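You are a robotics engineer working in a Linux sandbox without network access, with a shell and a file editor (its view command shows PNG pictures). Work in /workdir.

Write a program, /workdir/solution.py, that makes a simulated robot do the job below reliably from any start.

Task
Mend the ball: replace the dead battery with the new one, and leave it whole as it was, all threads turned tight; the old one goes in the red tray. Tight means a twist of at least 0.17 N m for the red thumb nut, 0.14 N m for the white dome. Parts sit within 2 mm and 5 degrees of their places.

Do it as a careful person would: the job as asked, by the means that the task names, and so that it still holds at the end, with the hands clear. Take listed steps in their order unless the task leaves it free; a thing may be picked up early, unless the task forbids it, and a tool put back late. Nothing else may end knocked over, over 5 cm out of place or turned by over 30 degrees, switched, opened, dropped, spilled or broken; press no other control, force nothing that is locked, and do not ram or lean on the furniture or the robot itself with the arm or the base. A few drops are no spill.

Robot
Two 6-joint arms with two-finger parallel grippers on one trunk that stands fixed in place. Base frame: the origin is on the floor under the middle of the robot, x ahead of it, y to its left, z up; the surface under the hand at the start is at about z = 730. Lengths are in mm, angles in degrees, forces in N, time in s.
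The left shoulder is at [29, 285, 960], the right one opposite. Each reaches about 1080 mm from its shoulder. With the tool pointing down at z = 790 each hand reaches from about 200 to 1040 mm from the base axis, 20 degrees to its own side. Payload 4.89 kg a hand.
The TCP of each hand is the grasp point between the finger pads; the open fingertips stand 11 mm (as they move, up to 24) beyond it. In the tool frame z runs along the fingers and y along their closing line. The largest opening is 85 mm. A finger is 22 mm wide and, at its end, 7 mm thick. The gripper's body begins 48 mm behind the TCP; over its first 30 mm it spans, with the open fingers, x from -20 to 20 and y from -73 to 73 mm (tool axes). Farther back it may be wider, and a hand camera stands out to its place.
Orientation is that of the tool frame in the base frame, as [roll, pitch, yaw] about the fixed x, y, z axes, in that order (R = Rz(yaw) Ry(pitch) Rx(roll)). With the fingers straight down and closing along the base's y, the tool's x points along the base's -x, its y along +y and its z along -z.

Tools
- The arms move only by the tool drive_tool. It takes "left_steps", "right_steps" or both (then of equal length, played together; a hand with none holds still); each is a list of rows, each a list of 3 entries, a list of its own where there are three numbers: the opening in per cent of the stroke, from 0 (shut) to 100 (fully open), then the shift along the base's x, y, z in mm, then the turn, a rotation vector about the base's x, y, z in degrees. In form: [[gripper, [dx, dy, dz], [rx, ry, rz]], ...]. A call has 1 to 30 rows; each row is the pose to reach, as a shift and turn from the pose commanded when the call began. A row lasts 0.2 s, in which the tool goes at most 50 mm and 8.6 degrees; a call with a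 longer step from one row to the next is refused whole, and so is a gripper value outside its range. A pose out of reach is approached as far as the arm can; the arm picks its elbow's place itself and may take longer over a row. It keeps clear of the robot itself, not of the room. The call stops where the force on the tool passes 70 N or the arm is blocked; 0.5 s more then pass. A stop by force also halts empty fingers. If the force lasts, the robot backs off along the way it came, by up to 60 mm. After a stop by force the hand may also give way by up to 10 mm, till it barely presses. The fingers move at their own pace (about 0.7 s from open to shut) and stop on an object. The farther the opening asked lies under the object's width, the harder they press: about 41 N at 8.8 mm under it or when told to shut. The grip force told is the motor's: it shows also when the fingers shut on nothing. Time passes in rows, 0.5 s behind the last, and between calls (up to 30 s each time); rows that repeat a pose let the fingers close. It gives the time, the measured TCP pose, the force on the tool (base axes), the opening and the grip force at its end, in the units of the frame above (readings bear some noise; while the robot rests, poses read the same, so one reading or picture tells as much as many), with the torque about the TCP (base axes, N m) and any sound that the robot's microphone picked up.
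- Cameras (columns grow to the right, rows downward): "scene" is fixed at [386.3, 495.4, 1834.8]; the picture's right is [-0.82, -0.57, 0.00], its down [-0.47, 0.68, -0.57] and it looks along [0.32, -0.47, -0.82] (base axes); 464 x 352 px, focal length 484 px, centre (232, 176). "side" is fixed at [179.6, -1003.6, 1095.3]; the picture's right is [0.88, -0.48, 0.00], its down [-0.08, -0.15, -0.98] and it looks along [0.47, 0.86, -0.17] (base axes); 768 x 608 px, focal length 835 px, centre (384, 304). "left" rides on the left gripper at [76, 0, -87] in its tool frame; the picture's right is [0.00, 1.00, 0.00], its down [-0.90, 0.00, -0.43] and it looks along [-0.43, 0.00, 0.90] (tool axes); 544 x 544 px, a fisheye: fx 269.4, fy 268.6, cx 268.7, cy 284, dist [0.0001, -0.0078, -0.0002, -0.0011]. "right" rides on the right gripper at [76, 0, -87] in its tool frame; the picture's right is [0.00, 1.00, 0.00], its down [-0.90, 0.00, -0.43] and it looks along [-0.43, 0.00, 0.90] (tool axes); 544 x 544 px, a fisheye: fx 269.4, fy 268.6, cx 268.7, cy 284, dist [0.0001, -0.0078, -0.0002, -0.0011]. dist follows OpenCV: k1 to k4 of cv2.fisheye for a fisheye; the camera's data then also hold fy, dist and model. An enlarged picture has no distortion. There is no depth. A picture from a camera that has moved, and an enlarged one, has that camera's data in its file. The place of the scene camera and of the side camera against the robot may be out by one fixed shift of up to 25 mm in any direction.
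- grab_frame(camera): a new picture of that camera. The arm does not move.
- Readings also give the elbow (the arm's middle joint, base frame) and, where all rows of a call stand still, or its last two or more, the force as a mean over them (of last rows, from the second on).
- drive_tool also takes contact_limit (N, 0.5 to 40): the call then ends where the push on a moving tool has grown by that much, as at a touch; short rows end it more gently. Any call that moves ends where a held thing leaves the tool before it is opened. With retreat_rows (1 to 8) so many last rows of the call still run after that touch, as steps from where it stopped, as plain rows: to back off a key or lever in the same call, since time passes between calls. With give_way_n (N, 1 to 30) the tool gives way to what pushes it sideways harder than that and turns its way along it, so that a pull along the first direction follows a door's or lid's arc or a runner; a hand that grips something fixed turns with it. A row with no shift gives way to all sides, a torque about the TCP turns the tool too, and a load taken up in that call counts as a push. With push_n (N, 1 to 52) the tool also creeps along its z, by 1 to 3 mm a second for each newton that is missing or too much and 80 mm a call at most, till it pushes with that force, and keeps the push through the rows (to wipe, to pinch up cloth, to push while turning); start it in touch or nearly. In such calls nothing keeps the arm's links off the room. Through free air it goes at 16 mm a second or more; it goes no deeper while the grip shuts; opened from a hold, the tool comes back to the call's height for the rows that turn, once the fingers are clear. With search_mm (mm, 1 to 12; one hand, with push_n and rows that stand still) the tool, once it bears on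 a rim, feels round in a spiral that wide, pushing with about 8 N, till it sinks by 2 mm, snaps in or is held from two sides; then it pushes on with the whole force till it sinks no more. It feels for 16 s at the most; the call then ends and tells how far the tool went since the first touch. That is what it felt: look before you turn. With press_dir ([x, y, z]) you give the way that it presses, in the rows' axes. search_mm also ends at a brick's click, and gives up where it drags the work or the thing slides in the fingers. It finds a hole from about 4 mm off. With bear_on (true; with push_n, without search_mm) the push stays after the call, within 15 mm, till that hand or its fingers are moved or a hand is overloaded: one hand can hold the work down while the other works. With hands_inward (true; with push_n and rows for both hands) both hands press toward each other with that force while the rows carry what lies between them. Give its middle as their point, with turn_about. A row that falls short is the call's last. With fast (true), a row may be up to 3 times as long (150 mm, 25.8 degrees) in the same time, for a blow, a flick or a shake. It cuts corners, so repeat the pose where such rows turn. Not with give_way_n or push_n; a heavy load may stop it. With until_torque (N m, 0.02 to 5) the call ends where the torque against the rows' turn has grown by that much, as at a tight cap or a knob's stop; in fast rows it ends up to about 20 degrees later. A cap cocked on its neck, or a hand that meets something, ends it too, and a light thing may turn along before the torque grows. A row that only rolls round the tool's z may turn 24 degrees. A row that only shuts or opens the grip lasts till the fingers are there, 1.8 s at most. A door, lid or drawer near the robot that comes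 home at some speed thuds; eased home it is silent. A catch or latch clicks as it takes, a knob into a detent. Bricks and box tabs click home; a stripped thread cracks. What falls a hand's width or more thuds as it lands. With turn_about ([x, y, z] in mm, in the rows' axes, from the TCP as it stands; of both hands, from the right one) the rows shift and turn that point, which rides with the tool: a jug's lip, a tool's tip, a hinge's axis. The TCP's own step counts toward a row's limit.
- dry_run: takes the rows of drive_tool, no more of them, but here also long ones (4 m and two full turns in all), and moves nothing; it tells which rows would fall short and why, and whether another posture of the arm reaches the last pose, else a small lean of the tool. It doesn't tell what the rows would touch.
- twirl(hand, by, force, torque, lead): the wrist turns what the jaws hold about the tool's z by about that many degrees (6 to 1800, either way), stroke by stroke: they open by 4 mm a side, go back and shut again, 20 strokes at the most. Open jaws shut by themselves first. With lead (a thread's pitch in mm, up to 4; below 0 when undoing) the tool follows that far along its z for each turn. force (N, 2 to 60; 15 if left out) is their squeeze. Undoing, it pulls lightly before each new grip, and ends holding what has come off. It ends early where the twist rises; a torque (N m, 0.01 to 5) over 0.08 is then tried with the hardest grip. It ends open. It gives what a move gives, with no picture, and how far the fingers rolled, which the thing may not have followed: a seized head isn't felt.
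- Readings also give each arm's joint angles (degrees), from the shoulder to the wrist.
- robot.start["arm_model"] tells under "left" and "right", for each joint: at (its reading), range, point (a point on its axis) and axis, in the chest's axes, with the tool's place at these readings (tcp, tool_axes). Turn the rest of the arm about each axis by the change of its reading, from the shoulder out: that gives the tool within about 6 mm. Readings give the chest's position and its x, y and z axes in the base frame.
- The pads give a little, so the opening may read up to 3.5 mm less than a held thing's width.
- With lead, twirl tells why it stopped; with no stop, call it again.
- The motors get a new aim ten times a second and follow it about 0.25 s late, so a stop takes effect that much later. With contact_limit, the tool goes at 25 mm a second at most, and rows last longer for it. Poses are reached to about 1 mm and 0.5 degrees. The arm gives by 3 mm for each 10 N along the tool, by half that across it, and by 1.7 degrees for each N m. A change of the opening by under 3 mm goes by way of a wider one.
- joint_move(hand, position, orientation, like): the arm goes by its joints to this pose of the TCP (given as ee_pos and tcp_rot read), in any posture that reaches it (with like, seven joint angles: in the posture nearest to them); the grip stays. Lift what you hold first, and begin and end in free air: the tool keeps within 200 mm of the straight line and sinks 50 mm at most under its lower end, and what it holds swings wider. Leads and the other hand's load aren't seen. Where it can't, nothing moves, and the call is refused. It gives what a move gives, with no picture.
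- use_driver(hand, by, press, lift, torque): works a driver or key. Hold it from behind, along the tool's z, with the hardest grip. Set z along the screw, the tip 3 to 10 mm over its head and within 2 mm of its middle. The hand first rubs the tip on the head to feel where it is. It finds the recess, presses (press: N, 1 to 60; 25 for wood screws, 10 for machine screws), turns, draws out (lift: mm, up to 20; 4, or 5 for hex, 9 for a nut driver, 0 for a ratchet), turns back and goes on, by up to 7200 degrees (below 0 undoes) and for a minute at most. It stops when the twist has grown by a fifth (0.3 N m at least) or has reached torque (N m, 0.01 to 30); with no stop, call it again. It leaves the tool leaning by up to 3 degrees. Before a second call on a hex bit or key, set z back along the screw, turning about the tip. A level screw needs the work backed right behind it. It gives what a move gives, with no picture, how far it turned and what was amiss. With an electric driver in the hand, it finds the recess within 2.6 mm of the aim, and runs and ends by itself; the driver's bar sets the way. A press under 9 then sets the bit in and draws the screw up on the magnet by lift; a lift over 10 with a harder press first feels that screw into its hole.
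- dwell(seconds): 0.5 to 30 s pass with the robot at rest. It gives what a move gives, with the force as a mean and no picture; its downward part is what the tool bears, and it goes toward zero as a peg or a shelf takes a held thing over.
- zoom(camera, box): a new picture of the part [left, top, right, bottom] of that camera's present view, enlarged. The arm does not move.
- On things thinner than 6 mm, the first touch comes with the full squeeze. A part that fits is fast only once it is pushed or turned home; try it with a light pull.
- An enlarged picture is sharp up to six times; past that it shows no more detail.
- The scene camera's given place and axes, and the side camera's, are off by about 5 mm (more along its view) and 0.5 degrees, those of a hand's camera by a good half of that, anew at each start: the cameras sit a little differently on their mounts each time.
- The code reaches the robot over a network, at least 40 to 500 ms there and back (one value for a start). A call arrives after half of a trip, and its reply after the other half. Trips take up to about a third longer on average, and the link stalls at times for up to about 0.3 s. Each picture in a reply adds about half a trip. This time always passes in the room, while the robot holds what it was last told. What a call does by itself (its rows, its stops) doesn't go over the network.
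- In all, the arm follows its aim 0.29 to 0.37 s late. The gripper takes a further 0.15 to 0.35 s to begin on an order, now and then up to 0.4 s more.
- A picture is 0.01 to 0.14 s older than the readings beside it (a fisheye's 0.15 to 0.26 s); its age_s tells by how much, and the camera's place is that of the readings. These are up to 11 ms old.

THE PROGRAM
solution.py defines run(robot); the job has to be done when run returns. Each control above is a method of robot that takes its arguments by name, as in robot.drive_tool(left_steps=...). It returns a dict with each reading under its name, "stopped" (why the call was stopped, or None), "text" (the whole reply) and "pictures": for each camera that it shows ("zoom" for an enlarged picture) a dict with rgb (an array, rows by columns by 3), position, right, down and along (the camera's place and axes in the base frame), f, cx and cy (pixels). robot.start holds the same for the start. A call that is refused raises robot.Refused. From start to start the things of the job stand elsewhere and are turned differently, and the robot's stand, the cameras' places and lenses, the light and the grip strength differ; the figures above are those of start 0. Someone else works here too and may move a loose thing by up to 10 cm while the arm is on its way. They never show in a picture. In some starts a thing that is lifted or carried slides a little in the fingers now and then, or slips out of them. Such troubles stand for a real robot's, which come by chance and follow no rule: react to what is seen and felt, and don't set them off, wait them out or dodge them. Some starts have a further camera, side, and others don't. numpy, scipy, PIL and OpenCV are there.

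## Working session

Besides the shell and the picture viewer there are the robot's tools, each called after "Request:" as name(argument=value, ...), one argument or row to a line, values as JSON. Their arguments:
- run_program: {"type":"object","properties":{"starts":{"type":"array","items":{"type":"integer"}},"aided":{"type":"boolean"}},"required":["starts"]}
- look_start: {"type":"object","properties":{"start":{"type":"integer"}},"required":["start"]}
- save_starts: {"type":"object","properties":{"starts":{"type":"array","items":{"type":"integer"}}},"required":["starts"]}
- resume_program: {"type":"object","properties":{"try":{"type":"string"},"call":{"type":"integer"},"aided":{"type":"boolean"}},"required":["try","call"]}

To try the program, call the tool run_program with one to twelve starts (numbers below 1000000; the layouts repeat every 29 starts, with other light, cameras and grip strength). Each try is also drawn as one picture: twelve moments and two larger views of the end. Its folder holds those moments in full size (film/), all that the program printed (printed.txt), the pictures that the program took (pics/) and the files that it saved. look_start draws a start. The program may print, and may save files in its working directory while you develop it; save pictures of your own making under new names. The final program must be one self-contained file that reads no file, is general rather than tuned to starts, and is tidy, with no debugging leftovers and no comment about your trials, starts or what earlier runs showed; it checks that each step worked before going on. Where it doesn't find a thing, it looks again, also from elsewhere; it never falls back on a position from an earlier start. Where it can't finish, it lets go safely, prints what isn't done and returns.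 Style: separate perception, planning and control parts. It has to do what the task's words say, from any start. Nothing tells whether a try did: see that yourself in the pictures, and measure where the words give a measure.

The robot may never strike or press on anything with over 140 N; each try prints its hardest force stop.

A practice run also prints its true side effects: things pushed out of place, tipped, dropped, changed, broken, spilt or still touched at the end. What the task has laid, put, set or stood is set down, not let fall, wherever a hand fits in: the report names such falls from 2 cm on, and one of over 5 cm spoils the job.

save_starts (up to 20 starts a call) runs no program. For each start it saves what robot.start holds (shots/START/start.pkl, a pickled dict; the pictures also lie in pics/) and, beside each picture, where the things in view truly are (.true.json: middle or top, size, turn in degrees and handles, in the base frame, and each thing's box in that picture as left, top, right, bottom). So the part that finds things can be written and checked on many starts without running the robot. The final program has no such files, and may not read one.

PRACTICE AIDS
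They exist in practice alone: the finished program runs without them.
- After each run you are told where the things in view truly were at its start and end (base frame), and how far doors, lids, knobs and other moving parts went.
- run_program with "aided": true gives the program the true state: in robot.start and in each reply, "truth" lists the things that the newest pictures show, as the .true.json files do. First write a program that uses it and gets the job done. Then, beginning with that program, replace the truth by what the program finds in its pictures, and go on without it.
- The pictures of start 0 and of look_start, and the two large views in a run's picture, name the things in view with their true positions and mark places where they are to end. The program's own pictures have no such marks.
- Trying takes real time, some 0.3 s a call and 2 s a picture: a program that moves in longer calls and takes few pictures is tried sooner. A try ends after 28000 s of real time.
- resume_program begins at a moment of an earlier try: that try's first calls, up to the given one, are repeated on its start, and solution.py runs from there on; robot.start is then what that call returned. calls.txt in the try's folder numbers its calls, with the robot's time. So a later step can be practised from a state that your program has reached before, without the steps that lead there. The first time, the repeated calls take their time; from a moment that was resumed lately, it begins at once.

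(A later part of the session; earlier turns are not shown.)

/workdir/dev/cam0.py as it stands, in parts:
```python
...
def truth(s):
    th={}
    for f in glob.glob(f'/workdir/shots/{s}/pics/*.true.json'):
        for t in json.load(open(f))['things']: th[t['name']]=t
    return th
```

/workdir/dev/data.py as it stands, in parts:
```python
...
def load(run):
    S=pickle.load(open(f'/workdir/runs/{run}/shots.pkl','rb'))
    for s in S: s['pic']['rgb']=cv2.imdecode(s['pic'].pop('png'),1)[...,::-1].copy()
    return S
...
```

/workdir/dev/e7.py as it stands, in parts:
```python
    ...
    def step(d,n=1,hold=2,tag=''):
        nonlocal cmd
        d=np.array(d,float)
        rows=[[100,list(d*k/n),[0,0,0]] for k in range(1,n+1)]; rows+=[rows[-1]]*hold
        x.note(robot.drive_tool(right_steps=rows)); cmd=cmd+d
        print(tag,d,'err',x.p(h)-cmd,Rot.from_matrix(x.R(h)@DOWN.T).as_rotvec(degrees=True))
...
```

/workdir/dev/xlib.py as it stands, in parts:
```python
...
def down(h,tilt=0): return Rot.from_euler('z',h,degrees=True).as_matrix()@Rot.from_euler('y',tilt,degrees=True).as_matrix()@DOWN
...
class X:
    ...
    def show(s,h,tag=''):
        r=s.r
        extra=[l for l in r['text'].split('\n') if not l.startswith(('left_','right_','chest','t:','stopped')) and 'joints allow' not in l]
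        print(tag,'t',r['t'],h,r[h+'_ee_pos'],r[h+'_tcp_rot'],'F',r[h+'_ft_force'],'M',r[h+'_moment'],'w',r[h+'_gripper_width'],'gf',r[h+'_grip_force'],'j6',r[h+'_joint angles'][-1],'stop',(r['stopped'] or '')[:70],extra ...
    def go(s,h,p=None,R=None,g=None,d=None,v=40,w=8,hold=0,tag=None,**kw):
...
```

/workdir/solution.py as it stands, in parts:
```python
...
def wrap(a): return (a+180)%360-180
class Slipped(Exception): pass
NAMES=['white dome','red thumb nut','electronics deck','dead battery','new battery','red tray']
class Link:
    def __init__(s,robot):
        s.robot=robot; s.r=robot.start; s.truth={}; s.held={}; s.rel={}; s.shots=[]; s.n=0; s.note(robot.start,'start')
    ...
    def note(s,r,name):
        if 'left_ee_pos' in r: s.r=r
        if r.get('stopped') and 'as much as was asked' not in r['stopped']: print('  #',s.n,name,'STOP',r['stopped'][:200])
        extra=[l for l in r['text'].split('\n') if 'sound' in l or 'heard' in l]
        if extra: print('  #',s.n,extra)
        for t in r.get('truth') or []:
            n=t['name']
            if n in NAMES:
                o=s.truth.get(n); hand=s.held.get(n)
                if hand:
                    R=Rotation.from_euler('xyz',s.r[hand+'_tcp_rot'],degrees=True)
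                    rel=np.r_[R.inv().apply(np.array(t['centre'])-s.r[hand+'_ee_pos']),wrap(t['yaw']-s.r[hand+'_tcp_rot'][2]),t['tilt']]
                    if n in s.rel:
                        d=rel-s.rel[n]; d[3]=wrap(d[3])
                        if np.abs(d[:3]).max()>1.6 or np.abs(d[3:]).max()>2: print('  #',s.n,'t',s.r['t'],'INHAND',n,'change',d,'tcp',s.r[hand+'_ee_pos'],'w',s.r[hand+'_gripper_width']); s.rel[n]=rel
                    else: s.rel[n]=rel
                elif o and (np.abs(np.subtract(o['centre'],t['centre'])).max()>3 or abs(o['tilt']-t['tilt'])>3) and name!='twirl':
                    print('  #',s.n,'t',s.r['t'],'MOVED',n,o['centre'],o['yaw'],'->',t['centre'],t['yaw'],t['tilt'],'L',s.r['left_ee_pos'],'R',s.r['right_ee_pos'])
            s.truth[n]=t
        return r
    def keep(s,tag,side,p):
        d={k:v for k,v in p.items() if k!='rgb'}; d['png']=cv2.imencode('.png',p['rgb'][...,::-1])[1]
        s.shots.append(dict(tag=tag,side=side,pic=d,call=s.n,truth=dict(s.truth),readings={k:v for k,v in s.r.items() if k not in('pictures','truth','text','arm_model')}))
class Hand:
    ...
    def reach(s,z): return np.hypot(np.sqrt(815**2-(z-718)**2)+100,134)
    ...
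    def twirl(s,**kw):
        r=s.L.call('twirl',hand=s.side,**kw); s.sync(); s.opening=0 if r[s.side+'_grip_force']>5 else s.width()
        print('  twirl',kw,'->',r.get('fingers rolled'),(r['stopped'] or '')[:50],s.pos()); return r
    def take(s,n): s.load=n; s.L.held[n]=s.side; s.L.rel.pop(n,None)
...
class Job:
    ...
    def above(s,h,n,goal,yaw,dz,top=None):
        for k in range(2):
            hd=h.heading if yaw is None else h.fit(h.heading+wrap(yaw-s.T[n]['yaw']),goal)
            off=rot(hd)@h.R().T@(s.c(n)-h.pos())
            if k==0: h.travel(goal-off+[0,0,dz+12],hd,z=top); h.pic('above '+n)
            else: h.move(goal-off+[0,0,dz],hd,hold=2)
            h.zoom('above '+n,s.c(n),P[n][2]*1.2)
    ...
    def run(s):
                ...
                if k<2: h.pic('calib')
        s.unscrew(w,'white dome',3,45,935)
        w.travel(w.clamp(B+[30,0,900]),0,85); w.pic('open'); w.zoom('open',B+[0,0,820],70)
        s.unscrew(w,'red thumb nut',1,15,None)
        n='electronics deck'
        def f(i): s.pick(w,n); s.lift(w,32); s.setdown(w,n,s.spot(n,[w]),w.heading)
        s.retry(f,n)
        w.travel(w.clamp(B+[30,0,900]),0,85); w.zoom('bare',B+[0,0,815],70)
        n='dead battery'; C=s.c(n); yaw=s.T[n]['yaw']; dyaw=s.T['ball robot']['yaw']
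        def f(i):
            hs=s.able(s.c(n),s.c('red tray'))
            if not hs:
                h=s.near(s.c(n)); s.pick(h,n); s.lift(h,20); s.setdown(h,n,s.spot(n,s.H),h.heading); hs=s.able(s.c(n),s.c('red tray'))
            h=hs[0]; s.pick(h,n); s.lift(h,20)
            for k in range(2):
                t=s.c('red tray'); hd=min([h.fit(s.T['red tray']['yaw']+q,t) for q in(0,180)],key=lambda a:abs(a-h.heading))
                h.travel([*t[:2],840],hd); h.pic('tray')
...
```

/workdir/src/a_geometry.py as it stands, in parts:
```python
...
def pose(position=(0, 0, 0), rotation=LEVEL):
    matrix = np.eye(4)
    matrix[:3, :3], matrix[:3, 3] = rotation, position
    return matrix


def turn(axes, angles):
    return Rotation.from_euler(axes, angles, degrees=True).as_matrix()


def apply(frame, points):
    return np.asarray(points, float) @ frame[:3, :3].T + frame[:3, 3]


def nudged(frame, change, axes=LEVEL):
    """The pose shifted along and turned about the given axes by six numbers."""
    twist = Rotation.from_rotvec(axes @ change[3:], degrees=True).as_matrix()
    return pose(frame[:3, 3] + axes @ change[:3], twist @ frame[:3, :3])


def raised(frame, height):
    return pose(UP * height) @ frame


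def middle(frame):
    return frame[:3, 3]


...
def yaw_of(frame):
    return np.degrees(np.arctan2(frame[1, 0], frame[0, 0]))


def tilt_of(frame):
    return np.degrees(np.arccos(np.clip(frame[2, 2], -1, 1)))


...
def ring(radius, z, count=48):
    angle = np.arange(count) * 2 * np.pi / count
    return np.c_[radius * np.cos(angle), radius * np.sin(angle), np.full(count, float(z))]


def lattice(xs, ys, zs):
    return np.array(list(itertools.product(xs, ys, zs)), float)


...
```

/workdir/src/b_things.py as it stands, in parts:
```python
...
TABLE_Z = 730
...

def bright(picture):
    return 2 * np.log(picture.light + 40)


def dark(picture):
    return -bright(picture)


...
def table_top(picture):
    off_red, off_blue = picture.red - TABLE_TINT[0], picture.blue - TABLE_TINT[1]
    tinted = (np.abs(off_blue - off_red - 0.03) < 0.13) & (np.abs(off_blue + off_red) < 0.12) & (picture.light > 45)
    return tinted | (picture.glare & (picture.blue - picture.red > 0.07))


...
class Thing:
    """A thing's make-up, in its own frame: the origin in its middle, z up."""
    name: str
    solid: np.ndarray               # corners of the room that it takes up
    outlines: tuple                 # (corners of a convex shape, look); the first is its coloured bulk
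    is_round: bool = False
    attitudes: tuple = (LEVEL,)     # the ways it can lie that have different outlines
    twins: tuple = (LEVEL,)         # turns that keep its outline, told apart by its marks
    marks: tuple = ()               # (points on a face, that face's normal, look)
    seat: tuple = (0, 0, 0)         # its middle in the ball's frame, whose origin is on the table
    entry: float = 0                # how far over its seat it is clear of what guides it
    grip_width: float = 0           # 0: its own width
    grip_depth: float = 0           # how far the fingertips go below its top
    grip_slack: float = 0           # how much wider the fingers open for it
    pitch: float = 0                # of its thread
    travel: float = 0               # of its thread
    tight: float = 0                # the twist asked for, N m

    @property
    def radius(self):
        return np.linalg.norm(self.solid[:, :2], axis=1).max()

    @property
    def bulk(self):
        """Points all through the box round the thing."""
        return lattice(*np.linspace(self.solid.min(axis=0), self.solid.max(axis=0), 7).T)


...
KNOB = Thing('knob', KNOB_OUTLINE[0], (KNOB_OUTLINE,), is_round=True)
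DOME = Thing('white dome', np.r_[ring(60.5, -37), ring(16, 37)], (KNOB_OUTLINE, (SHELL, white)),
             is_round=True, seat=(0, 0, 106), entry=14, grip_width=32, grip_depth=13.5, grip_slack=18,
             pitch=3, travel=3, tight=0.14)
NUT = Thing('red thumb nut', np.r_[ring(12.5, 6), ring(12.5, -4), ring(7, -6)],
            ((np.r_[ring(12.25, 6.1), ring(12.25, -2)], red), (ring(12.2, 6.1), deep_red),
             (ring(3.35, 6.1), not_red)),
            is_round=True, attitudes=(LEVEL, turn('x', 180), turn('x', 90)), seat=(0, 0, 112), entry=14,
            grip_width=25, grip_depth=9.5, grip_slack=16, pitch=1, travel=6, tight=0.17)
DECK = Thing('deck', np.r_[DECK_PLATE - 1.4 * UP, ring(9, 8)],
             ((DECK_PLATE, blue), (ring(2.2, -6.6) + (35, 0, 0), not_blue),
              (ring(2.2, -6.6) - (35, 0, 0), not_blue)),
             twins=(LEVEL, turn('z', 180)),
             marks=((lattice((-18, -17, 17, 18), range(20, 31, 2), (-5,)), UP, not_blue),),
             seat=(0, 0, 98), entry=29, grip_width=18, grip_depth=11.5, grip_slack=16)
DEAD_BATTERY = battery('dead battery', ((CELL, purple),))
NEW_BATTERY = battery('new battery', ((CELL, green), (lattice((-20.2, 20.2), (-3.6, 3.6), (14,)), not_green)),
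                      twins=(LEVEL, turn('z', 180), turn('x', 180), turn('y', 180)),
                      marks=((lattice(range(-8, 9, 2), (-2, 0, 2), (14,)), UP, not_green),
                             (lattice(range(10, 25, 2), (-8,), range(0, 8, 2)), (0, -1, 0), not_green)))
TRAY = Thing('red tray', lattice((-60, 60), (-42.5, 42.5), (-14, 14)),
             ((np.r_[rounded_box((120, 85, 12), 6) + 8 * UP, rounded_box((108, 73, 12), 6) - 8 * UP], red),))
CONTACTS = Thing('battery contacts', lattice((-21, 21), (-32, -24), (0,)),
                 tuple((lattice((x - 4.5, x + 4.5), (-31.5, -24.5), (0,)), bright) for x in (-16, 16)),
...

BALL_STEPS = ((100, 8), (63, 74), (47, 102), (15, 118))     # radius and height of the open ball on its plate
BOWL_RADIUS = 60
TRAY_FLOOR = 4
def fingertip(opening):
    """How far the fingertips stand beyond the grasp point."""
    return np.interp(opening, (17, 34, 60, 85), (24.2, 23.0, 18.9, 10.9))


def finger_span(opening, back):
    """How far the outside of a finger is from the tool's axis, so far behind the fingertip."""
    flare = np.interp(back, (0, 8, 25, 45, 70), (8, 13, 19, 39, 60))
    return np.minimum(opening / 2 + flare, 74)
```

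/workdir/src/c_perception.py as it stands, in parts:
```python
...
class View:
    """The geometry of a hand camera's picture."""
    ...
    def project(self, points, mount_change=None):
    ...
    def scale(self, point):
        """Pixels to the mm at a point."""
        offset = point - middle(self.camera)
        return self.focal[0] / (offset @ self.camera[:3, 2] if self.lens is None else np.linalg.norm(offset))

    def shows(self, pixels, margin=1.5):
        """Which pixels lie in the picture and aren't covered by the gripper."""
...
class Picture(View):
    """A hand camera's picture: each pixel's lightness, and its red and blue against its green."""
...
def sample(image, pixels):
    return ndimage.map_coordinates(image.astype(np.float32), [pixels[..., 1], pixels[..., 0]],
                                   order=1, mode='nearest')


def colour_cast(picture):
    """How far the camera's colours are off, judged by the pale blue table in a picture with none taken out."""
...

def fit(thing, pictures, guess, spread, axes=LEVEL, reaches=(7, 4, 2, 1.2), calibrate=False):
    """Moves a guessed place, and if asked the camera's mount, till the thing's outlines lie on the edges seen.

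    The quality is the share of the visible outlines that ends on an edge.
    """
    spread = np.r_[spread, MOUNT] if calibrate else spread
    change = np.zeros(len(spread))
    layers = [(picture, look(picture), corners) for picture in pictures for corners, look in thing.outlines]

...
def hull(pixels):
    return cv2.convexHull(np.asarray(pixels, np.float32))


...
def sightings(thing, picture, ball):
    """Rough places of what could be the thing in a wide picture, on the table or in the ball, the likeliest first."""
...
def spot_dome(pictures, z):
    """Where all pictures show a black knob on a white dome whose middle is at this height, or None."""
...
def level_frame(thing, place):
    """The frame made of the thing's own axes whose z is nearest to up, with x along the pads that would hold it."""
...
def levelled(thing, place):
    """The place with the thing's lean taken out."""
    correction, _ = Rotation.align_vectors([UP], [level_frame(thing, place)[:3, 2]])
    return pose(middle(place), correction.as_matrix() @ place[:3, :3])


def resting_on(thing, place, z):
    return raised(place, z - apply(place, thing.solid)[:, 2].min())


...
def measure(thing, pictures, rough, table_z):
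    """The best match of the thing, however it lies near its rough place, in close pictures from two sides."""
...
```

```bash
cd /workdir; python - <<'E'
p='src/b_things.py'; s=open(p).read()
a=s.index("CONTACTS = Thing("); b=s.index("BALL_STEPS =")
s=s[:a]+"\n"+s[b:]
s=s.replace('''def bright(picture):
    return 2 * np.log(picture.light + 40)


def dark(picture):
    return -bright(picture)
''','''def dark(picture):
    return -2 * np.log(picture.light + 40)
''')
open(p,'w').write(s)
E
cat > src/d_planning.py <<'E'


# ====================================================================================== planning
# A stance is a pose of the tool as six numbers: x, y, z, and roll, pitch and heading away from fingers-down.

DOWN = np.diag([-1.0, 1.0, -1.0])
WIDE_OPEN = 85
CAMERA = np.array([76, 0, -87])
ROW_TURN = 8
CELL_SIZE = 4


def tool_at(stance):
    return pose(stance[:3], turn('xyz', stance[3:]) @ DOWN)


def hand_body(opening):
    """Points all over the fingers, palm, camera and wrist, in the tool's frame."""
    fingers = [(x, side * y, fingertip(opening) - back)
               for x, side, back in lattice((-11, 0, 11), (-1, 1), (0, 8, 16, 25, 35, 45, 57, 70))
               for y in (opening / 2, finger_span(opening, back))]
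    return np.r_[fingers, lattice((-20, 20), (-20, 0, 20), (-48,)), CAMERA + lattice(*[(-22, 0, 22)] * 3),
                 ring(42, -90, 12), ring(50, -190, 12)]


def grasps(thing, place):
    """The width at which the thing is held, and the tool's poses that take it from above."""
    frame = level_frame(thing, place)
    corners = apply(np.linalg.inv(frame) @ place, thing.solid)
    width = thing.grip_width or np.ptp(corners[:, 1])
    tips = max(corners[:, 2].max() - thing.grip_depth, corners[:, 2].min() + 2.5)
    turns = range(0, 360, 15) if thing.is_round and abs(place[2, 2]) > 0.7 else (0, 180)
    return width, [frame @ pose(UP * (tips + fingertip(width)), turn('z', angle) @ DOWN) for angle in turns]


def spun(place, angles):
    """The place turned about the vertical through its middle by each of the angles."""
    return [pose(middle(place), turn('z', angle) @ place[:3, :3]) for angle in angles]


class Arm:
    """Where an arm can take its hand."""

    def __init__(self, start, side):
        self.hub = np.add(start['chest position'], start['arm_model'][side]['point'][0])
        self.sense = np.sign(self.hub[1])
        self.rest = np.array([self.hub[0] + 450, self.hub[1], TABLE_Z + 290, 0, 0, 0])

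    def slack(self, points):
        """How far inside the reach, with the fingers down, points lie."""
        stretch = np.sqrt(815 ** 2 - (points[..., 2] - self.hub[2] + 242) ** 2) + 100
        return np.hypot(stretch, 134) - 2 - gap(points, self.hub)

    def within_reach(self, stance):
        outward = (stance[:2] - self.hub[:2]) / gap(stance, self.hub)
        return np.r_[stance[:2] + outward * min(self.slack(stance), 0), stance[2:]]

    def bearing(self, point):
        """The heading at which the wrist is in the middle of its range."""
        offset = point[:2] - self.hub[:2]
        return np.degrees(np.arctan2(offset[1], offset[0]) + self.sense * np.arcsin(134 / gap(point, self.hub)))

    def stance(self, tool):
        roll, pitch, heading = Rotation.from_matrix(tool[:3, :3] @ DOWN).as_euler('xyz', degrees=True)
        bearing = self.bearing(middle(tool))
        return np.r_[middle(tool), roll, pitch, bearing + wrap(heading - bearing)]

    def rows(self, stances, step):
        """The stances after the first, with as many between them as keep each step short."""
        rows = []
        for start, end in itertools.pairwise(stances):
            count = int(max(np.linalg.norm((end - start)[:3]) / step, np.abs(end - start)[3:].sum() / ROW_TURN)) + 1
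            rows += [self.within_reach(stance) for stance in np.linspace(start, end, count + 1)[1:]]
        return rows


class Scene:
    """What is known of the table and the things on it, and the ways and places for a hand that follow from it."""

    def __init__(self, ball):
        self.ball = ball
        self.places = {}
        xs, ys = np.arange(350, 1150, CELL_SIZE), np.arange(-600, 600, CELL_SIZE)
        self.spots = lattice(xs, ys, (0,)).reshape(len(xs), len(ys), 3)
        self.bare = np.zeros((len(xs), len(ys)), bool)      # where the table was empty when last seen
        self.ground = self.bare.copy()                      # where the table is known to be
        self.surroundings = np.zeros(self.bare.shape)       # the height to keep over all else

    @property
    def table_z(self):
        return self.ball[2, 3]

    def seat(self, thing):
        return self.ball @ pose(thing.seat)

    def off_axis(self, place):
        return gap(middle(place), middle(self.ball))

    def at(self, grid, points):
        cells = np.rint((points[..., :2] - self.spots[0, 0, :2]) / CELL_SIZE).astype(int)
        cells = np.clip(cells, 0, np.array(grid.shape) - 1)
        return grid[cells[..., 0], cells[..., 1]]

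    def footprint(self, corners):
        mask = np.zeros(self.bare.shape, np.uint8)
        cells = (corners[:, 1::-1] - self.spots[0, 0, 1::-1]) / CELL_SIZE
        return cv2.fillConvexPoly(mask, np.rint(hull(cells)).astype(np.int32), 1).astype(bool)

    def relief(self, without=None):
        """The height over the table of the ball and the known things, cell by cell."""
        distance = gap(self.spots, middle(self.ball))
        layers = [(distance < radius) * height for radius, height in BALL_STEPS]
        for thing, place in self.places.items():
            if thing is not without:
                corners = apply(place, thing.solid)
                layers.append(self.footprint(corners) * (corners[:, 2].max() - self.table_z))
        return ndimage.grey_dilation(np.max(layers, axis=0), 3)

    def obstacles(self, without=None):
        return np.maximum(self.relief(without), self.surroundings)

    def depths(self, heights, points):
        """How deep points lie in a relief."""
        return self.table_z + self.at(heights, points) - points[..., 2]

    def note(self, picture):
        """Takes in where a wide picture shows the bare table."""
        spots, eye, relief = self.spots + UP * self.table_z, middle(picture.camera), self.relief()
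        pixels = picture.project(spots)
        seen = picture.shows(pixels, 5) & (gap(spots, eye) < 3 * (eye[2] - self.table_z))
        for height in range(6, min(int(eye[2] - self.table_z), 150), 9):
            seen &= self.depths(relief, spots + (eye - spots) * height / (eye[2] - self.table_z)) < 0
        bare = ndimage.binary_opening(sample(table_top(picture), pixels) > 0.5, iterations=2)
        self.bare[seen] = ndimage.binary_closing(bare, iterations=1)[seen]
        parts, _ = ndimage.label(self.ground | self.bare | (relief > 0))
        self.ground = ndimage.binary_fill_holes(parts == self.at(parts, middle(self.ball)))
        in_front = np.cumsum(self.ground, axis=0) == 0
        steep = np.minimum(3 * CELL_SIZE * ndimage.distance_transform_edt(~self.ground), 200)
        self.surroundings = np.where(in_front & self.ground.any(axis=0), 0, steep)

    def is_near(self, place):
        """Whether a place is over the job's own table."""
        return self.at(ndimage.binary_dilation(self.ground, iterations=5), middle(place))

    def effort(self, arm, tool, opening, heights):
        """How ill a pose suits the hand: most by what it would touch, a little by how far it turns the wrist."""
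        swing = abs(arm.stance(tool)[5] - arm.bearing(middle(tool)))
        touching = np.maximum(self.depths(heights, apply(tool, hand_body(opening))) + 2, 0).sum()
        return touching + swing / 10 + 1e4 * (swing > 168)

    def route(self, start, goal, body, margin, least, heights, step):
        """Stances that take a body up, over all that stands on its way, by a margin, and down to the goal."""
        count = int(max(gap(start, goal) / step, np.abs(goal - start)[3:].sum() / ROW_TURN)) + 1
        line, heights = np.linspace(start, goal, 3 * count + 1), np.maximum(heights, least)
        lifts = [margin + self.depths(heights, apply(tool_at(stance), body)).max() for stance in line]
        floor = ndimage.maximum_filter1d(line[:, 2] + np.maximum(lifts, 0), 7)
        line[:, 2] = np.minimum(np.maximum.accumulate(floor), np.maximum.accumulate(floor[::-1])[::-1])
        return [*line[::3], goal]

    def over(self, arm, target, heading, back, height):
        """The stance so far back from and over a target, or as much higher as is clear."""
        stance = arm.within_reach(np.r_[target + turn('z', heading) @ (-back, 0, height), 0, 0, heading])
        body = apply(tool_at(stance), hand_body(WIDE_OPEN))
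        stance[2] += max(self.depths(np.maximum(self.obstacles(), 70), body).max() + 20, 0)
        return arm.within_reach(stance)

    def views(self, arm, thing, place):
        """Two stances, a quarter turn apart, from which the hand's camera has a clear view of a thing."""
        heights, bearing = self.obstacles(without=thing), arm.bearing(middle(place))
        top = np.r_[place[:2, 3], apply(place, thing.solid)[:, 2].max()]
        swings = np.arange(-165, 166, 30)
        stances = [self.over(arm, top, bearing + swing, 25, 55) for swing in swings]
        costs = np.abs(swings) / 10.0
        for index, stance in enumerate(stances):
            sight = np.linspace(middle(place), apply(tool_at(stance), CAMERA), 25)
            costs[index] += stance[2] + gap(stance, top) + np.maximum(self.depths(heights, sight), 0).sum()
        first = np.argmin(costs[:-3] + costs[3:])
        return sorted([stances[first], stances[first + 3]], key=lambda stance: -abs(stance[5] - bearing))

    def parking(self, thing, place, arms):
        """Where the arms can put a thing down with the most room near the ball, lying as it does, or None."""
        free = self.bare & self.ground & (self.relief(without=thing) <= 0)
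        room = CELL_SIZE * ndimage.distance_transform_edt(free) - thing.radius
        slack = np.min([arm.slack(self.spots + UP * (self.table_z + 130)) for arm in arms], axis=0)
        score = np.minimum(room, 45) - 0.08 * gap(self.spots, middle(self.ball)) + np.minimum(slack - 20, 0)
        score[(room < 6) | (slack < 0)] = -np.inf
        best = np.unravel_index(np.argmax(score), score.shape)
        if np.isfinite(score[best]):
            return resting_on(thing, pose(self.spots[best], levelled(thing, place)[:3, :3]), self.table_z)
        return None
E
cat > src/e_control.py <<'E'


# ======================================================================================= control

ATTEMPTS = 8
FOUND, STILL_THERE = 0.55, 0.45         # the least quality of a match
TIGHTER = 0.08                          # N m over the twist asked for
WIGGLES = ((0, 0, 0), (0, 0, 0), (0.9, 0, 0), (-0.9, 0, 0), (0, 0.9, 0), (0, -0.9, 0), (0, 0, 2), (0, 0, -2))


class Mishap(Exception):
    """A step went wrong in a way that another attempt may mend."""


class GiveUp(Exception):
    """The job can't be finished."""


class Hand:
    """Moves one hand, keeps track of what it holds and takes its camera's pictures."""

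    def __init__(self, robot, side):
        self.robot, self.side, self.reading = robot, side, robot.start
        self.arm = Arm(robot.start, side)
        self.stance, self.opening = self.arm.stance(self.tool), WIDE_OPEN      # as commanded
        self.load, self.grip, self.load_width = None, None, 0       # what it holds, and that thing's place in it
        self.lens, self.cast = robot.start['pictures'][side], np.zeros(2)
        axes = Rotation.from_matrix(np.transpose([self.lens[name] for name in ('right', 'down', 'along')]))
        self.mount = np.linalg.inv(self.tool) @ pose(self.lens['position'], axes.as_matrix())

    def read(self, name):
        return self.reading[f'{self.side}_{name}']

    @property
    def tool(self):
        return pose(self.read('ee_pos'), turn('xyz', self.read('tcp_rot')))

    @property
    def width(self):
        return self.read('gripper_width')

    @property
    def load_place(self):
        return self.tool @ self.grip

    def picture(self, data):
        return Picture(data, self.tool, self.mount, self.width, self.cast)

    def look(self):
        return self.picture(self.robot.grab_frame(camera=self.side)['pictures'][self.side])

    def zoom(self, place, radius):
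        view = View(self.lens, self.tool, self.mount, self.width)
        half = np.clip(view.scale(middle(place)) * radius, 45, 250)
        centre = np.clip(view.project(middle(place)), half, view.size - half)
        box = [int(edge) for edge in np.r_[centre - half, centre + half]]
        return self.picture(self.robot.zoom(camera=self.side, box=box)['pictures']['zoom'])

    def follow(self, stances, step, **guard):
        """Drives through stances; True if the touch that it was to feel for ended the move."""
        rows = self.arm.rows([self.stance, *stances], step)
        rows += rows[-1:] * 2
        while rows:
            leg = list(itertools.takewhile(lambda row: np.abs(row - self.stance)[3:].sum() < 150, rows[:30]))
            rows = rows[len(leg):]
            if self.drive(leg, guard):
                return True
        self.stance = 0.8 * self.stance + 0.2 * self.arm.stance(self.tool)
        return False

    def drive(self, leg, guard):
        start, back = self.stance, tool_at(self.stance)[:3, :3].T
        steps = [[min(100, 100 * self.opening / WIDE_OPEN), (row - start)[:3].tolist(),
                  Rotation.from_matrix(tool_at(row)[:3, :3] @ back).as_rotvec(degrees=True).tolist()] for row in leg]
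        self.reading = self.robot.drive_tool(**{f'{self.side}_steps': steps}, **guard)
        stop, self.stance = self.reading['stopped'], leg[-1]
        touched = bool(stop) and 'as much as was asked' in stop
        if touched:
            way = self.stance - start
            self.stance = start + way * ((middle(self.tool) - start[:3]) @ way[:3]) / max(way[:3] @ way[:3], 1e-6)
        elif stop:
            self.stance = self.arm.stance(self.tool)
        if self.load and (self.width < self.load_width - 6 or 'left the tool' in (stop or '')):
            lost, self.load = self.load, None
            raise Mishap(f'the {lost.name} slipped out')
        if stop and not touched:
            raise Mishap(stop)
        return touched

    def move(self, tool, step=10, **guard):
        return self.follow([self.arm.stance(tool)], step, **guard)

    def rise(self, height, step=10, **guard):
        return self.follow([self.stance + np.r_[UP * height, 0, 0, 0]], step, **guard)

    def open_to(self, opening):
        self.opening = min(opening, WIDE_OPEN)
        self.rise(0)

    def hold(self, thing, grip):
        self.load, self.grip, self.load_width = thing, grip, self.width

    def twirl(self, **options):
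        """Turns what is between the fingers till the robot tells of a stop; gives that, or '' if none comes."""
        for _ in range(5):
            self.reading = self.robot.twirl(hand=self.side, **options)
            self.stance = self.arm.stance(self.tool)
            self.opening = 0 if self.read('grip_force') > 5 else self.width
            if self.reading['stopped']:
                break
        return self.reading['stopped'] or ''


class Worker:
    """Finds, takes and puts down things, with either hand."""

    def __init__(self, robot):
        self.hands = [Hand(robot, side) for side in ('left', 'right')]
        self.scene = None
        self.attempt = 0

    # ----- getting about

    def hand_for(self, *places):
        """The hand that works on the ball if it reaches all the places, else the one that reaches them best."""
        def slack(hand):
            return min(hand.arm.slack(middle(place) + 50 * UP) for place in places)

        return self.hands[0] if slack(self.hands[0]) > 0 else max(self.hands, key=slack)

    def travel(self, hand, stance, opening=None):
        """Takes a hand to a stance, over all that is in the way, once the other hand is out of it."""
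        for other in self.hands:
            if other is not hand and gap(other.stance, other.arm.rest) > 10 and stance is not hand.arm.rest:
                self.travel(other, other.arm.rest, WIDE_OPEN)
        heights, body = self.scene.obstacles(without=hand.load), hand_body(max(hand.width, opening or 0))
        if hand.load:
            body = np.r_[body, apply(hand.grip, hand.load.bulk)]
            hand.follow(self.scene.route(hand.stance, stance, body, 12, 30, heights, 12), 12)
            return
        route = self.scene.route(hand.stance, stance, body, 18, 70, heights, 30)
        if opening is not None and opening != hand.opening:
            hand.follow(route[:1], 20)
            hand.opening = opening
        hand.follow(route, 30)

    # ----- looking

    def find_ball(self):
        for x, y in ((620, 170), (540, 250), (700, 200)):
            pictures = []
            for hand in self.hands:
                hand.follow([np.array([x, y * hand.arm.sense, TABLE_Z + 350, 0, -30, 0])], 35)
                hand.cast = hand.cast + colour_cast(hand.look())
                pictures.append(hand.look())
            dome = spot_dome(pictures, TABLE_Z + DOME.seat[2])
            if dome is not None:
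                break
        else:
            raise GiveUp('the ball is nowhere to be seen')
        self.scene = Scene(raised(dome, -DOME.seat[2]))
        self.scene.places[DOME] = dome
        for hand, picture in zip(self.hands, pictures):
            self.scene.note(picture)
            hand.follow([hand.arm.rest], 35)
        self.hands.sort(key=lambda hand: -hand.arm.slack(middle(dome)))
        return pictures

    def calibrate(self):
        """Finds how each camera sits on its hand, and just where the ball stands, from the dome's knob."""
        for hand in self.hands:
            knob, pictures = raised(self.scene.seat(DOME), 30), []
            for swing, back, height in ((115, 0, 50), (60, -40, 60), (0, 0, 110), (-60, 50, 50), (-115, 0, 50)):
                heading = hand.arm.bearing(middle(knob)) + swing
                self.travel(hand, self.scene.over(hand.arm, middle(knob), heading, back, height), WIDE_OPEN)
                pictures.append(hand.zoom(knob, 40))
                if abs(swing) > 90:
                    self.glance(hand)
            first = hand is self.hands[0]
            if first:
                self.feel_knob(hand, self.fit_knob(pictures, (10, 10, 3)).place)
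            match = self.fit_knob(pictures, (5, 5, 0.1) if first else (0.3, 0.3, 0.1))
            hand.mount = hand.mount @ nudged(np.eye(4), match.mount_change)
            if first:
                self.scene.ball = raised(match.place, -DOME.seat[2])
                self.scene.places[DOME] = match.place

    def fit_knob(self, pictures, spread):
        match = fit(KNOB, pictures, self.scene.seat(DOME), np.r_[spread, 0.01, 0.01, 0.01],
                    reaches=(12, 10, 7, 4, 2, 1.5), calibrate=True)
        if match.quality < STILL_THERE:
            raise GiveUp("the dome's knob can't be made out")
        return match

    def feel_knob(self, hand, dome):
        """Takes the ball's height from a light touch of the shut fingers on the knob."""
        top = DOME.solid[:, 2].max() + fingertip(0)
        self.travel(hand, np.r_[middle(dome) + UP * (top + 10), 0, 0, hand.stance[5]], 0)
        if not hand.rise(-25, 0.8, contact_limit=2.5):
            raise GiveUp("the dome's knob isn't where it was seen")
        self.scene.ball = pose(np.r_[dome[:2, 3], hand.tool[2, 3] - top - DOME.seat[2]])

    def glance(self, hand):
        if hand.load:
            self.scene.places[hand.load] = hand.load_place
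        picture = hand.look()
        self.scene.note(picture)
        return picture

    def inspect(self, thing, rough):
        """The thing's place, measured from two sides, or None if it isn't near the rough one."""
        hand, pictures = self.hand_for(rough), []
        for stance in self.scene.views(hand.arm, thing, rough):
            self.travel(hand, stance, WIDE_OPEN)
            pictures.append(hand.zoom(rough, 1.1 * thing.radius + 18))
        match = measure(thing, pictures, rough, self.scene.table_z)
        return match.place if match.quality > FOUND else None

    def lookouts(self):
        """Wide pictures of the table, from ever more places."""
        yield self.glance(max(self.hands, key=lambda hand: gap(hand.stance, hand.arm.rest)))
        for ahead, left, swing in ((0, 0, 0), (-60, 150, 0), (-60, -150, 0), (0, 120, -90), (0, -120, 90),
                                   (-120, 0, 150), (20, 250, 0), (20, -250, 0)):
            target = middle(self.scene.ball) + (ahead, left, 0)
            hand = self.hand_for(pose(target))
            self.travel(hand, self.scene.over(hand.arm, target, swing, 0, 240), WIDE_OPEN)
            yield self.glance(hand)

    def locate(self, thing):
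        """The thing's place: looks where it was last, then all over the table."""
        def candidates():
            if thing in self.scene.places:
                yield self.scene.places[thing]
            for picture in self.lookouts():
                yield from list(filter(self.scene.is_near, sightings(thing, picture, self.scene.ball)))[:2]

        for rough in candidates():
            self.scene.places[thing] = rough
            place = self.inspect(thing, rough)
            if place is not None:
                self.scene.places[thing] = place
                return place
            del self.scene.places[thing]
        raise GiveUp(f'the {thing.name} is nowhere to be seen')

    def confirm(self, hand, thing, place):
        match = fit(thing, [hand.zoom(place, thing.radius + 18)], place, RESTING)
        if match.quality < STILL_THERE or gap(middle(match.place), middle(place)) > 5:
            raise Mishap(f"the {thing.name} isn't where it was")

    def gauge(self, hand):
        """Measures how the load sits between the fingers."""
        thing, place = hand.load, hand.load_place
        picture, spread = hand.zoom(place, thing.radius + 15), IN_HAND * (1, 1, 1, 1, thing.lean_shows, 1)
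        match = fit(thing, [picture], place, spread, hand.tool[:3, :3])
        if match.quality < STILL_THERE:
            raise Mishap(f'the {thing.name} has shifted in the fingers')
        hand.grip = np.linalg.inv(hand.tool) @ match.place

    # ----- taking and putting down

    def enclose(self, hand, thing, place, goal=None):
        """Brings the open fingers round a thing, in a way that suits its goal too; gives its width and grip."""
        width, tools = grasps(thing, place)
        opening, heights = width + thing.grip_slack, self.scene.obstacles(without=thing)
        moves = [np.eye(4)] if goal is None or thing.is_round else [np.eye(4), goal @ np.linalg.inv(place)]
        tool = min(tools, key=lambda tool: sum(self.scene.effort(hand.arm, move @ tool, opening, heights)
                                               for move in moves))
        if hand.arm.slack(middle(tool)) < 0:
            raise GiveUp(f'the {thing.name} is out of reach')
        self.travel(hand, hand.arm.stance(tool @ pose(UP * -(thing.grip_depth + 14))), opening)
        self.confirm(hand, thing, place)
        if hand.move(tool, 3, contact_limit=6):
            raise Mishap(f'the fingers met something on their way round the {thing.name}')
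        self.confirm(hand, thing, place)
        return width, np.linalg.inv(tool) @ place

    def pick(self, hand, thing, place, goal=None):
        width, grip = self.enclose(hand, thing, place, goal)
        hand.open_to(0)
        if abs(hand.width - width + 1) > 3.5:
            hand.open_to(width + thing.grip_slack)
            raise Mishap(f'the fingers missed the {thing.name}')
        hand.hold(thing, grip)

    def lift(self, hand):
        """Draws the load off its place, gently, in case it is caught."""
        if hand.rise(hand.load.entry, 3, contact_limit=12):
            thing = hand.load
            hand.rise(-3)
            self.let_go(hand)
            raise Mishap(f'the {thing.name} is caught')

    def carry(self, hand, goals, height):
        """Holds the load so high over whichever of the goals suits the hand best, and gives that goal."""
        heights, to_tool = self.scene.obstacles(without=hand.load), np.linalg.inv(hand.grip)
        opening = hand.load_width + hand.load.grip_slack
        goal = min(goals, key=lambda goal: self.scene.effort(hand.arm, goal @ to_tool, opening, heights))
        self.travel(hand, hand.arm.stance(raised(goal, height) @ to_tool))
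        return goal

    def lower(self, hand, goal, height):
        """Lowers the load from so high over its goal till it touches; gives how far over the goal that is."""
        self.gauge(hand)
        to_tool = np.linalg.inv(hand.grip)
        hand.move(raised(goal, height) @ to_tool, 4)
        hand.move(raised(goal, -8) @ to_tool, 1.2, contact_limit=4)
        return hand.load_place[2, 3] - goal[2, 3]

    def let_go(self, hand):
        hand.rise(0)
        thing, hand.load = hand.load, None
        self.scene.places[thing] = hand.load_place
        hand.open_to(hand.load_width + thing.grip_slack)

    def park(self, hand, arms=None):
        """Sets the load down on a free part of the table that the arms reach."""
        thing = hand.load
        self.glance(hand)
        spot = self.scene.parking(thing, hand.load_place, arms or [hand.arm])
        if spot is None:
            raise GiveUp(f'there is no room for the {thing.name}')
        self.lower(hand, self.carry(hand, spun(spot, range(0, 360, 15)), 15), 12)
        self.let_go(hand)

    def recover(self):
        """After a mishap: puts down whatever is still held, by feel alone."""
        for hand in self.hands:
            if hand.load:
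                try:
                    self.glance(hand)
                    spot = self.scene.parking(hand.load, hand.load_place, [hand.arm])
                    if spot is not None:
                        self.carry(hand, spun(spot, range(0, 360, 15)), 35)
                    hand.rise(self.scene.table_z + fingertip(0) + 2 - hand.stance[2], 1.5, contact_limit=4)
                    self.let_go(hand)
                except Mishap as mishap:
                    print(f'While putting down: {mishap}.')


class Job(Worker):
    """The steps of the job, each tried till it is seen to be done."""

    def __init__(self, robot):
        super().__init__(robot)
        self.tightened = set()
        self.to_do = [(f'take off the {thing.name}', thing, self.is_off, self.take_off) for thing in (DOME, NUT, DECK)]
        self.to_do += [('put the dead battery in the tray', DEAD_BATTERY, self.is_in_tray, self.put_in_tray)]
        self.to_do += [(f'fit the {thing.name}', thing, self.is_fitted, self.put_in)
                       for thing in (NEW_BATTERY, DECK, NUT, DOME)]
        self.to_do += [('see that the dead battery lies in the tray', DEAD_BATTERY, self.is_in_tray, self.put_in_tray)]

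    def mend(self):
        pictures = self.find_ball()
        for thing, picture in itertools.product((TRAY, NEW_BATTERY), pictures):
            for rough in filter(self.scene.is_near, sightings(thing, picture, self.scene.ball)):
                self.scene.places.setdefault(thing, rough)
        self.calibrate()
        for thing in (TRAY, NEW_BATTERY):
            self.locate(thing)
        while self.to_do:
            self.achieve(*self.to_do[0][1:])
            self.to_do.pop(0)

    def achieve(self, thing, is_done, act):
        if thing not in self.scene.places:
            self.scene.places[thing] = self.scene.seat(thing)
        for self.attempt in range(ATTEMPTS + 1):
            try:
                place = self.locate(thing)
                if is_done(thing, place):
                    return
                if self.attempt < ATTEMPTS:
                    act(thing, place)
            except Mishap as mishap:
                print(f'Trying again: {mishap}.')
                self.recover()
        raise GiveUp(f'all attempts with the {thing.name} failed')

    # ----- what is seen to be done

    def is_off(self, thing, place):
        return self.scene.off_axis(place) > BOWL_RADIUS + thing.radius / 2

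    def is_on_thread(self, thing, place):
        height = place[2, 3] - self.scene.seat(thing)[2, 3]
        return bool(thing.pitch) and self.scene.off_axis(place) < 3 and tilt_of(place) < 8 \
            and -2 < height < thing.travel + 2.5

    def is_seated(self, thing, place):
        error = np.linalg.inv(self.scene.seat(thing)) @ place
        return np.linalg.norm(middle(error)) < 2 and tilt_of(error) < 4 and (thing.is_round or abs(yaw_of(error)) < 4)

    def is_fitted(self, thing, place):
        return self.is_seated(thing, place) and (not thing.pitch or thing in self.tightened)

    def is_in_tray(self, thing, place):
        if self.scene.off_axis(place) < BOWL_RADIUS:
            return False
        corners = apply(np.linalg.inv(self.locate(TRAY)) @ place, thing.solid)
        return (np.abs(corners[:, :2]) < TRAY.solid.max(axis=0)[:2]).all() and corners[:, 2].min() < -5

    # ----- the steps

    def take_off(self, thing, place):
        if thing is DECK and self.attempt == 0:
            self.scene.ball = pose(middle(self.scene.ball), turn('z', yaw_of(place)))
        hand = self.hand_for(place)
        if self.is_on_thread(thing, place):
            width, grip = self.enclose(hand, thing, place)
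            stop = hand.twirl(by=-1440, force=30, lead=-thing.pitch)
            if 'come off' not in stop:
                hand.open_to(width + thing.grip_slack)
                raise Mishap(f"the {thing.name} didn't come off its thread")
            hand.hold(thing, grip)
        else:
            self.pick(hand, thing, place)
        self.lift(hand)
        self.park(hand)

    def fetch(self, thing, place, goal):
        """Picks a thing up with a hand that reaches its goal; if none reaches both, passes it on and gives None."""
        hand = self.hand_for(place, goal)
        direct = min(hand.arm.slack(middle(end) + 50 * UP) for end in (place, goal)) > 0
        hand = hand if direct else self.hand_for(place)
        self.pick(hand, thing, place, goal if direct else None)
        self.lift(hand)
        if direct:
            return hand
        self.park(hand, [other.arm for other in self.hands])
        return None

    def put_in_tray(self, thing, place):
        tray = self.scene.places[TRAY]
        lying = turn('z', yaw_of(tray) - yaw_of(place)) @ levelled(thing, place)[:3, :3]
        goal = resting_on(thing, pose(middle(tray), lying), self.scene.table_z + TRAY_FLOOR)
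        hand = self.fetch(thing, place, goal)
        if hand:
            goal = self.carry(hand, spun(goal, (0, 180)), 40)
            self.confirm(hand, TRAY, tray)
            self.lower(hand, goal, 12)
            self.let_go(hand)

    def put_in(self, thing, place):
        if self.is_on_thread(thing, place):
            self.tighten(thing, place)
        elif tilt_of(place) > 45:
            raise GiveUp(f'the {thing.name} has fallen over')
        else:
            self.insert(thing, place)

    def insert(self, thing, place):
        seat = raised(self.scene.seat(thing), thing.travel)
        hand = self.fetch(thing, place, seat)
        if hand:
            seat = self.carry(hand, spun(seat, range(0, 360, 15) if thing.is_round else (0,)), thing.entry + 6)
            for x, y, yaw in WIGGLES:
                if self.lower(hand, seat @ pose((x, y, 0), turn('z', yaw)), thing.entry) < 2:
                    self.let_go(hand)
                    return
                hand.move(raised(seat, thing.entry) @ np.linalg.inv(hand.grip), 3)
            raise Mishap(f"the {thing.name} doesn't go in")

    def tighten(self, thing, place):
        hand = self.hand_for(place)
        width, _ = self.enclose(hand, thing, pose(np.r_[self.scene.ball[:2, 3], place[2, 3]]))
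        stop = hand.twirl(by=1440, force=20, lead=thing.pitch, torque=thing.tight + TIGHTER)
        hand.open_to(width + thing.grip_slack)
        self.scene.places[thing] = self.scene.seat(thing)
        if 'torque asked for' not in stop:
            raise Mishap(f"the {thing.name} didn't come tight")
        self.tightened.add(thing)

    def finish(self):
        """Lets go of what is held and takes the hands clear."""
        if self.scene:
            self.recover()
            for hand in sorted(self.hands, key=lambda hand: -gap(hand.stance, hand.arm.rest)):
                self.travel(hand, hand.arm.rest, WIDE_OPEN)


def run(robot):
    job = Job(robot)
    for part in (job.mend, job.finish):
        try:
            part()
        except (GiveUp, Mishap, robot.Refused) as trouble:
            print(f'Stopped: {trouble}.')
    print('Not done: ' + ', '.join(step[0] for step in job.to_do) + '.' if job.to_do else 'The ball is mended.')
E
python - <<'E'
p='/workdir/src/b_things.py'; s=open(p).read()
s=s.replace("    pitch: float = 0 ","    lean_shows: float = 1           # how well one picture shows its lean, from 0 to 1\n    pitch: float = 0 ")
s=s.replace("grip_slack=16, pitch=1,","grip_slack=16, lean_shows=0.1, pitch=1,")
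open(p,'w').write(s)
E
cat > dev/harness.py <<'E'


# ======================= DEV HARNESS (never part of the final file) =======================
import pickle, builtins, traceback, time as _time
np.set_printoptions(precision=1, suppress=True, linewidth=200)
_LOG = open('log.txt', 'w')
_NAMES = {'white dome': 'white dome', 'red thumb nut': 'red thumb nut', 'deck': 'electronics deck', 'dead battery': 'dead battery', 'new battery': 'new battery', 'red tray': 'red tray', 'knob': 'white dome'}
class _D: truth = {}; shots = []; n = 0; t = 0; tag = ''; job = None; events = []
def log(*a): builtins.print(f'[{_D.n} {_D.t:.0f}s]', *a, file=_LOG, flush=True)
def print(*a): log('PRINT', *a); builtins.print(*a)
class _Spy:
    def __init__(s, robot): s._r = robot; s.start = robot.start; s.Refused = robot.Refused; s._note(robot.start, 'start')
    def _note(s, r, name):
        _D.t = r.get('t', _D.t)
        if r.get('stopped') and 'as much as was asked' not in r['stopped']: log('  STOP', name, r['stopped'][:160])
        if name == 'twirl': log('  twirl', r.get('fingers rolled'))
        extra = [l for l in r['text'].split('\n') if 'heard' in l]
        if extra: log('  ', extra)
        held = [_NAMES[h.load.name] for h in (_D.job.hands if _D.job else []) if h.load]
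        for t in r.get('truth') or []:
            o = _D.truth.get(t['name'])
            if o and t['name'] not in held and name != 'twirl' and 'centre' in t and 'centre' in o and (np.abs(np.subtract(o['centre'], t['centre'])).max() > 3 or abs(o['tilt'] - t['tilt']) > 3):
                log('  MOVED', t['name'], o['centre'], o['yaw'], '->', t['centre'], t['yaw'], t['tilt'])
            _D.truth[t['name']] = t
        return r
    def __getattr__(s, name):
        def call(**kw):
            _D.n += 1
            return s._note(getattr(s._r, name)(**kw), name)
        return call
def _err(thing, place):
    t = _D.truth.get(_NAMES[thing.name])
    if not t: return f'{middle(place)} yaw {yaw_of(place):.1f} tilt {tilt_of(place):.1f}'
    return f"{middle(place)} err {middle(place) - t['centre']} yaw {0 if thing.is_round else wrap(yaw_of(place) - t['yaw']):.1f} tilt {tilt_of(place):.1f}/{t['tilt']}"
def _wrap(owner, name, after=None, before=None):
    f = owner[name] if isinstance(owner, dict) else getattr(owner, name)
    def g(*a, **k):
        old = _D.tag
        if before: _D.tag = before(*a, **k) or old
        try: r = f(*a, **k)
        finally: _D.tag = old
        if after: after(r, *a, **k)
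        return r
    if isinstance(owner, dict): owner[name] = g
    else: setattr(owner, name, g)
def _keep(p, hand, data):
    d = {k: v for k, v in data.items() if k != 'rgb'}; d['png'] = cv2.imencode('.png', data['rgb'][..., ::-1])[1]
    sc = _D.job.scene
    _D.shots.append(dict(tag=_D.tag, side=hand.side, pic=d, call=_D.n, truth={k: v for k, v in _D.truth.items() if k in _NAMES.values() or k == 'ball robot'}, tool=hand.tool, mount=hand.mount.copy(), width=hand.width, cast=hand.cast,
                         ball=sc and sc.ball, places=sc and {k.name: v for k, v in sc.places.items()}, load=hand.load and (hand.load.name, hand.grip)))
    p.index = len(_D.shots) - 1
_fit0 = fit
def _fit(thing, pictures, guess, spread, *a, **k):
    m = _fit0(thing, pictures, guess, spread, *a, **k)
    if _D.tag.split()[0] in ('confirm', 'gauge', 'knob'):
        log('   ', _D.tag, [p.index for p in pictures], 'q %.2f' % m.quality, 'shift', middle(m.place) - middle(guess), _err(thing, m.place), '' if m.mount_change is None else m.mount_change)
        _D.events.append(dict(kind=_D.tag, thing=thing.name, pics=[p.index for p in pictures], guess=guess, place=m.place, q=m.quality))
    return m
fit = _fit
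def _measured(m, thing, pictures, rough, z):
    log('    measure', thing.name, [p.index for p in pictures], 'q %.2f' % m.quality, 'rough off', middle(rough) - middle(m.place), _err(thing, m.place))
    _D.events.append(dict(kind='measure', thing=thing.name, pics=[p.index for p in pictures], guess=rough, place=m.place, q=m.quality))
_wrap(globals(), 'measure', _measured)
_wrap(Hand, 'picture', _keep)
_wrap(Worker, 'inspect', before=lambda s, t, r: 'inspect ' + t.name)
_wrap(Worker, 'confirm', before=lambda s, h, t, r: 'confirm ' + t.name)
_wrap(Worker, 'gauge', before=lambda s, h: 'gauge ' + h.load.name)
_wrap(Worker, 'glance', before=lambda s, h: 'glance')
_wrap(Worker, 'find_ball', before=lambda s: 'survey', after=lambda r, s: log('ball', middle(s.scene.ball), s.hands[0].side, [h.cast * 100 for h in s.hands]))
_wrap(Worker, 'calibrate', before=lambda s: 'calib', after=lambda r, s: log('ball', middle(s.scene.ball)))
_wrap(Worker, 'fit_knob', before=lambda *a: 'knob')
_wrap(Worker, 'lower', after=lambda r, s, h, g, z: log('  lowered %.1f' % r, _err(h.load, h.load_place), 'F', h.read('ft_force'), 'stance', h.stance))
_wrap(Worker, 'pick', after=lambda r, s, h, *a: log('  picked', h.side, h.width, h.stance))
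for _n in ('take_off', 'put_in_tray', 'insert', 'tighten', 'set_upright'):
    if hasattr(Job, _n): _wrap(Job, _n, before=lambda s, t, p, _n=_n: log(_n, t.name, 'attempt', s.attempt))
_wrap(Job, '__init__', after=lambda r, s, robot: setattr(_D, 'job', s))
_run0 = run
def run(robot):
    try: _run0(_Spy(robot))
    except Exception: print(traceback.format_exc())
    finally:
        sc = _D.job.scene
        log('cpu %.0f' % _time.process_time(), 'pictures', len(_D.shots))
        pickle.dump(dict(shots=_D.shots, events=_D.events, scene=sc and dict(bare=sc.bare, ground=sc.ground, surroundings=sc.surroundings)), open('dump.pkl', 'wb'))
E
cat > dev/build.sh <<'E'
#!/bin/sh
# build.sh [dev [extra files]]: solution.py from src/*.py, with the logging harness if dev
cd /workdir; cat src/*.py > solution.py
if [ "$1" = dev ]; then shift; cat dev/harness.py "$@" >> solution.py; fi
python -m py_compile solution.py && wc -l solution.py
E
chmod +x dev/build.sh; dev/build.sh dev; python --version; python -m pyflakes solution.py 2>&1 | head
```

```text
1291 solution.py
Python 3.13.15
python3.13: No module named pyflakes
```

Request:
run_program(
  starts=[0],
  aided=true,
)

```text
start 0: the program ran to its end; ended at 1180 s after 309 calls; force stops 0; side effects: none; picture: runs/015_start0/film.png
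truly, at the start (base frame, mm): new battery middle [765.0, 148.0, 744.0], turned 143.0 degrees; white dome middle [821.0, -10.0, 836.0], turned -90.0 degrees; ball scrap top [821.0, -190.0, 734.0], turned -90.0 degrees; blue blade fuse middle [610.0, -418.0, 749.0], turned 0.0 degrees; grey terminal plug middle [662.0, -418.0, 748.0], turned -90.0 degrees; plug-in relay middle [718.0, -418.0, 752.0], turned 0.0 degrees; round buzzer middle [664.0, -472.0, 749.0], turned -90.0 degrees; green terminal plug middle [608.0, -472.0, 748.0], turned -90.0 degrees; kitting plate middle [691.0, -445.0, 738.0], turned -90.0 degrees; red blade fuse middle [718.0, -472.0, 749.0], turned 0.0 degrees; radio controller middle [773.0, -445.0, 747.0], turned -90.0 degrees; red tray middle [821.0, -190.0, 744.0], turned -90.0 degrees; ball robot middle [821.0, -10.0, 790.0], turned -90.0 degrees; blue plug middle [651.0, 369.0, 736.0], turned 90.0 degrees; yellow plug middle [696.0, 359.0, 736.0], turned 90.0 degrees
truly, at the end (base frame, mm): new battery middle [793.0, -11.0, 805.0], turned -88.0 degrees; white dome middle [821.0, -10.0, 836.0], turned -103.0 degrees; dead battery middle [820.0, -189.0, 748.0], turned -90.0 degrees; ball scrap top [821.0, -190.0, 734.0], turned -90.0 degrees; blue blade fuse middle [610.0, -418.0, 749.0], turned 0.0 degrees; green terminal plug middle [608.0, -472.0, 748.0], turned -90.0 degrees; grey terminal plug middle [662.0, -418.0, 748.0], turned -90.0 degrees; round buzzer middle [664.0, -472.0, 749.0], turned -90.0 degrees; blue plug middle [651.0, 369.0, 736.0], turned 90.0 degrees; plug-in relay middle [718.0, -418.0, 752.0], turned 0.0 degrees; kitting plate middle [691.0, -445.0, 738.0], turned -90.0 degrees; red blade fuse middle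 [718.0, -472.0, 749.0], turned 0.0 degrees; yellow plug middle [696.0, 359.0, 736.0], turned 90.0 degrees; grey plug middle [741.0, 374.0, 736.0], turned -90.0 degrees; radio controller middle [773.0, -445.0, 747.0], turned -90.0 degrees; green plug middle [786.0, 363.0, 736.0], turned 90.0 degrees
Trying again: the red thumb nut slipped out.
Trying again: the deck isn't where it was.
Trying again: the white dome slipped out.
The ball is mended.
```

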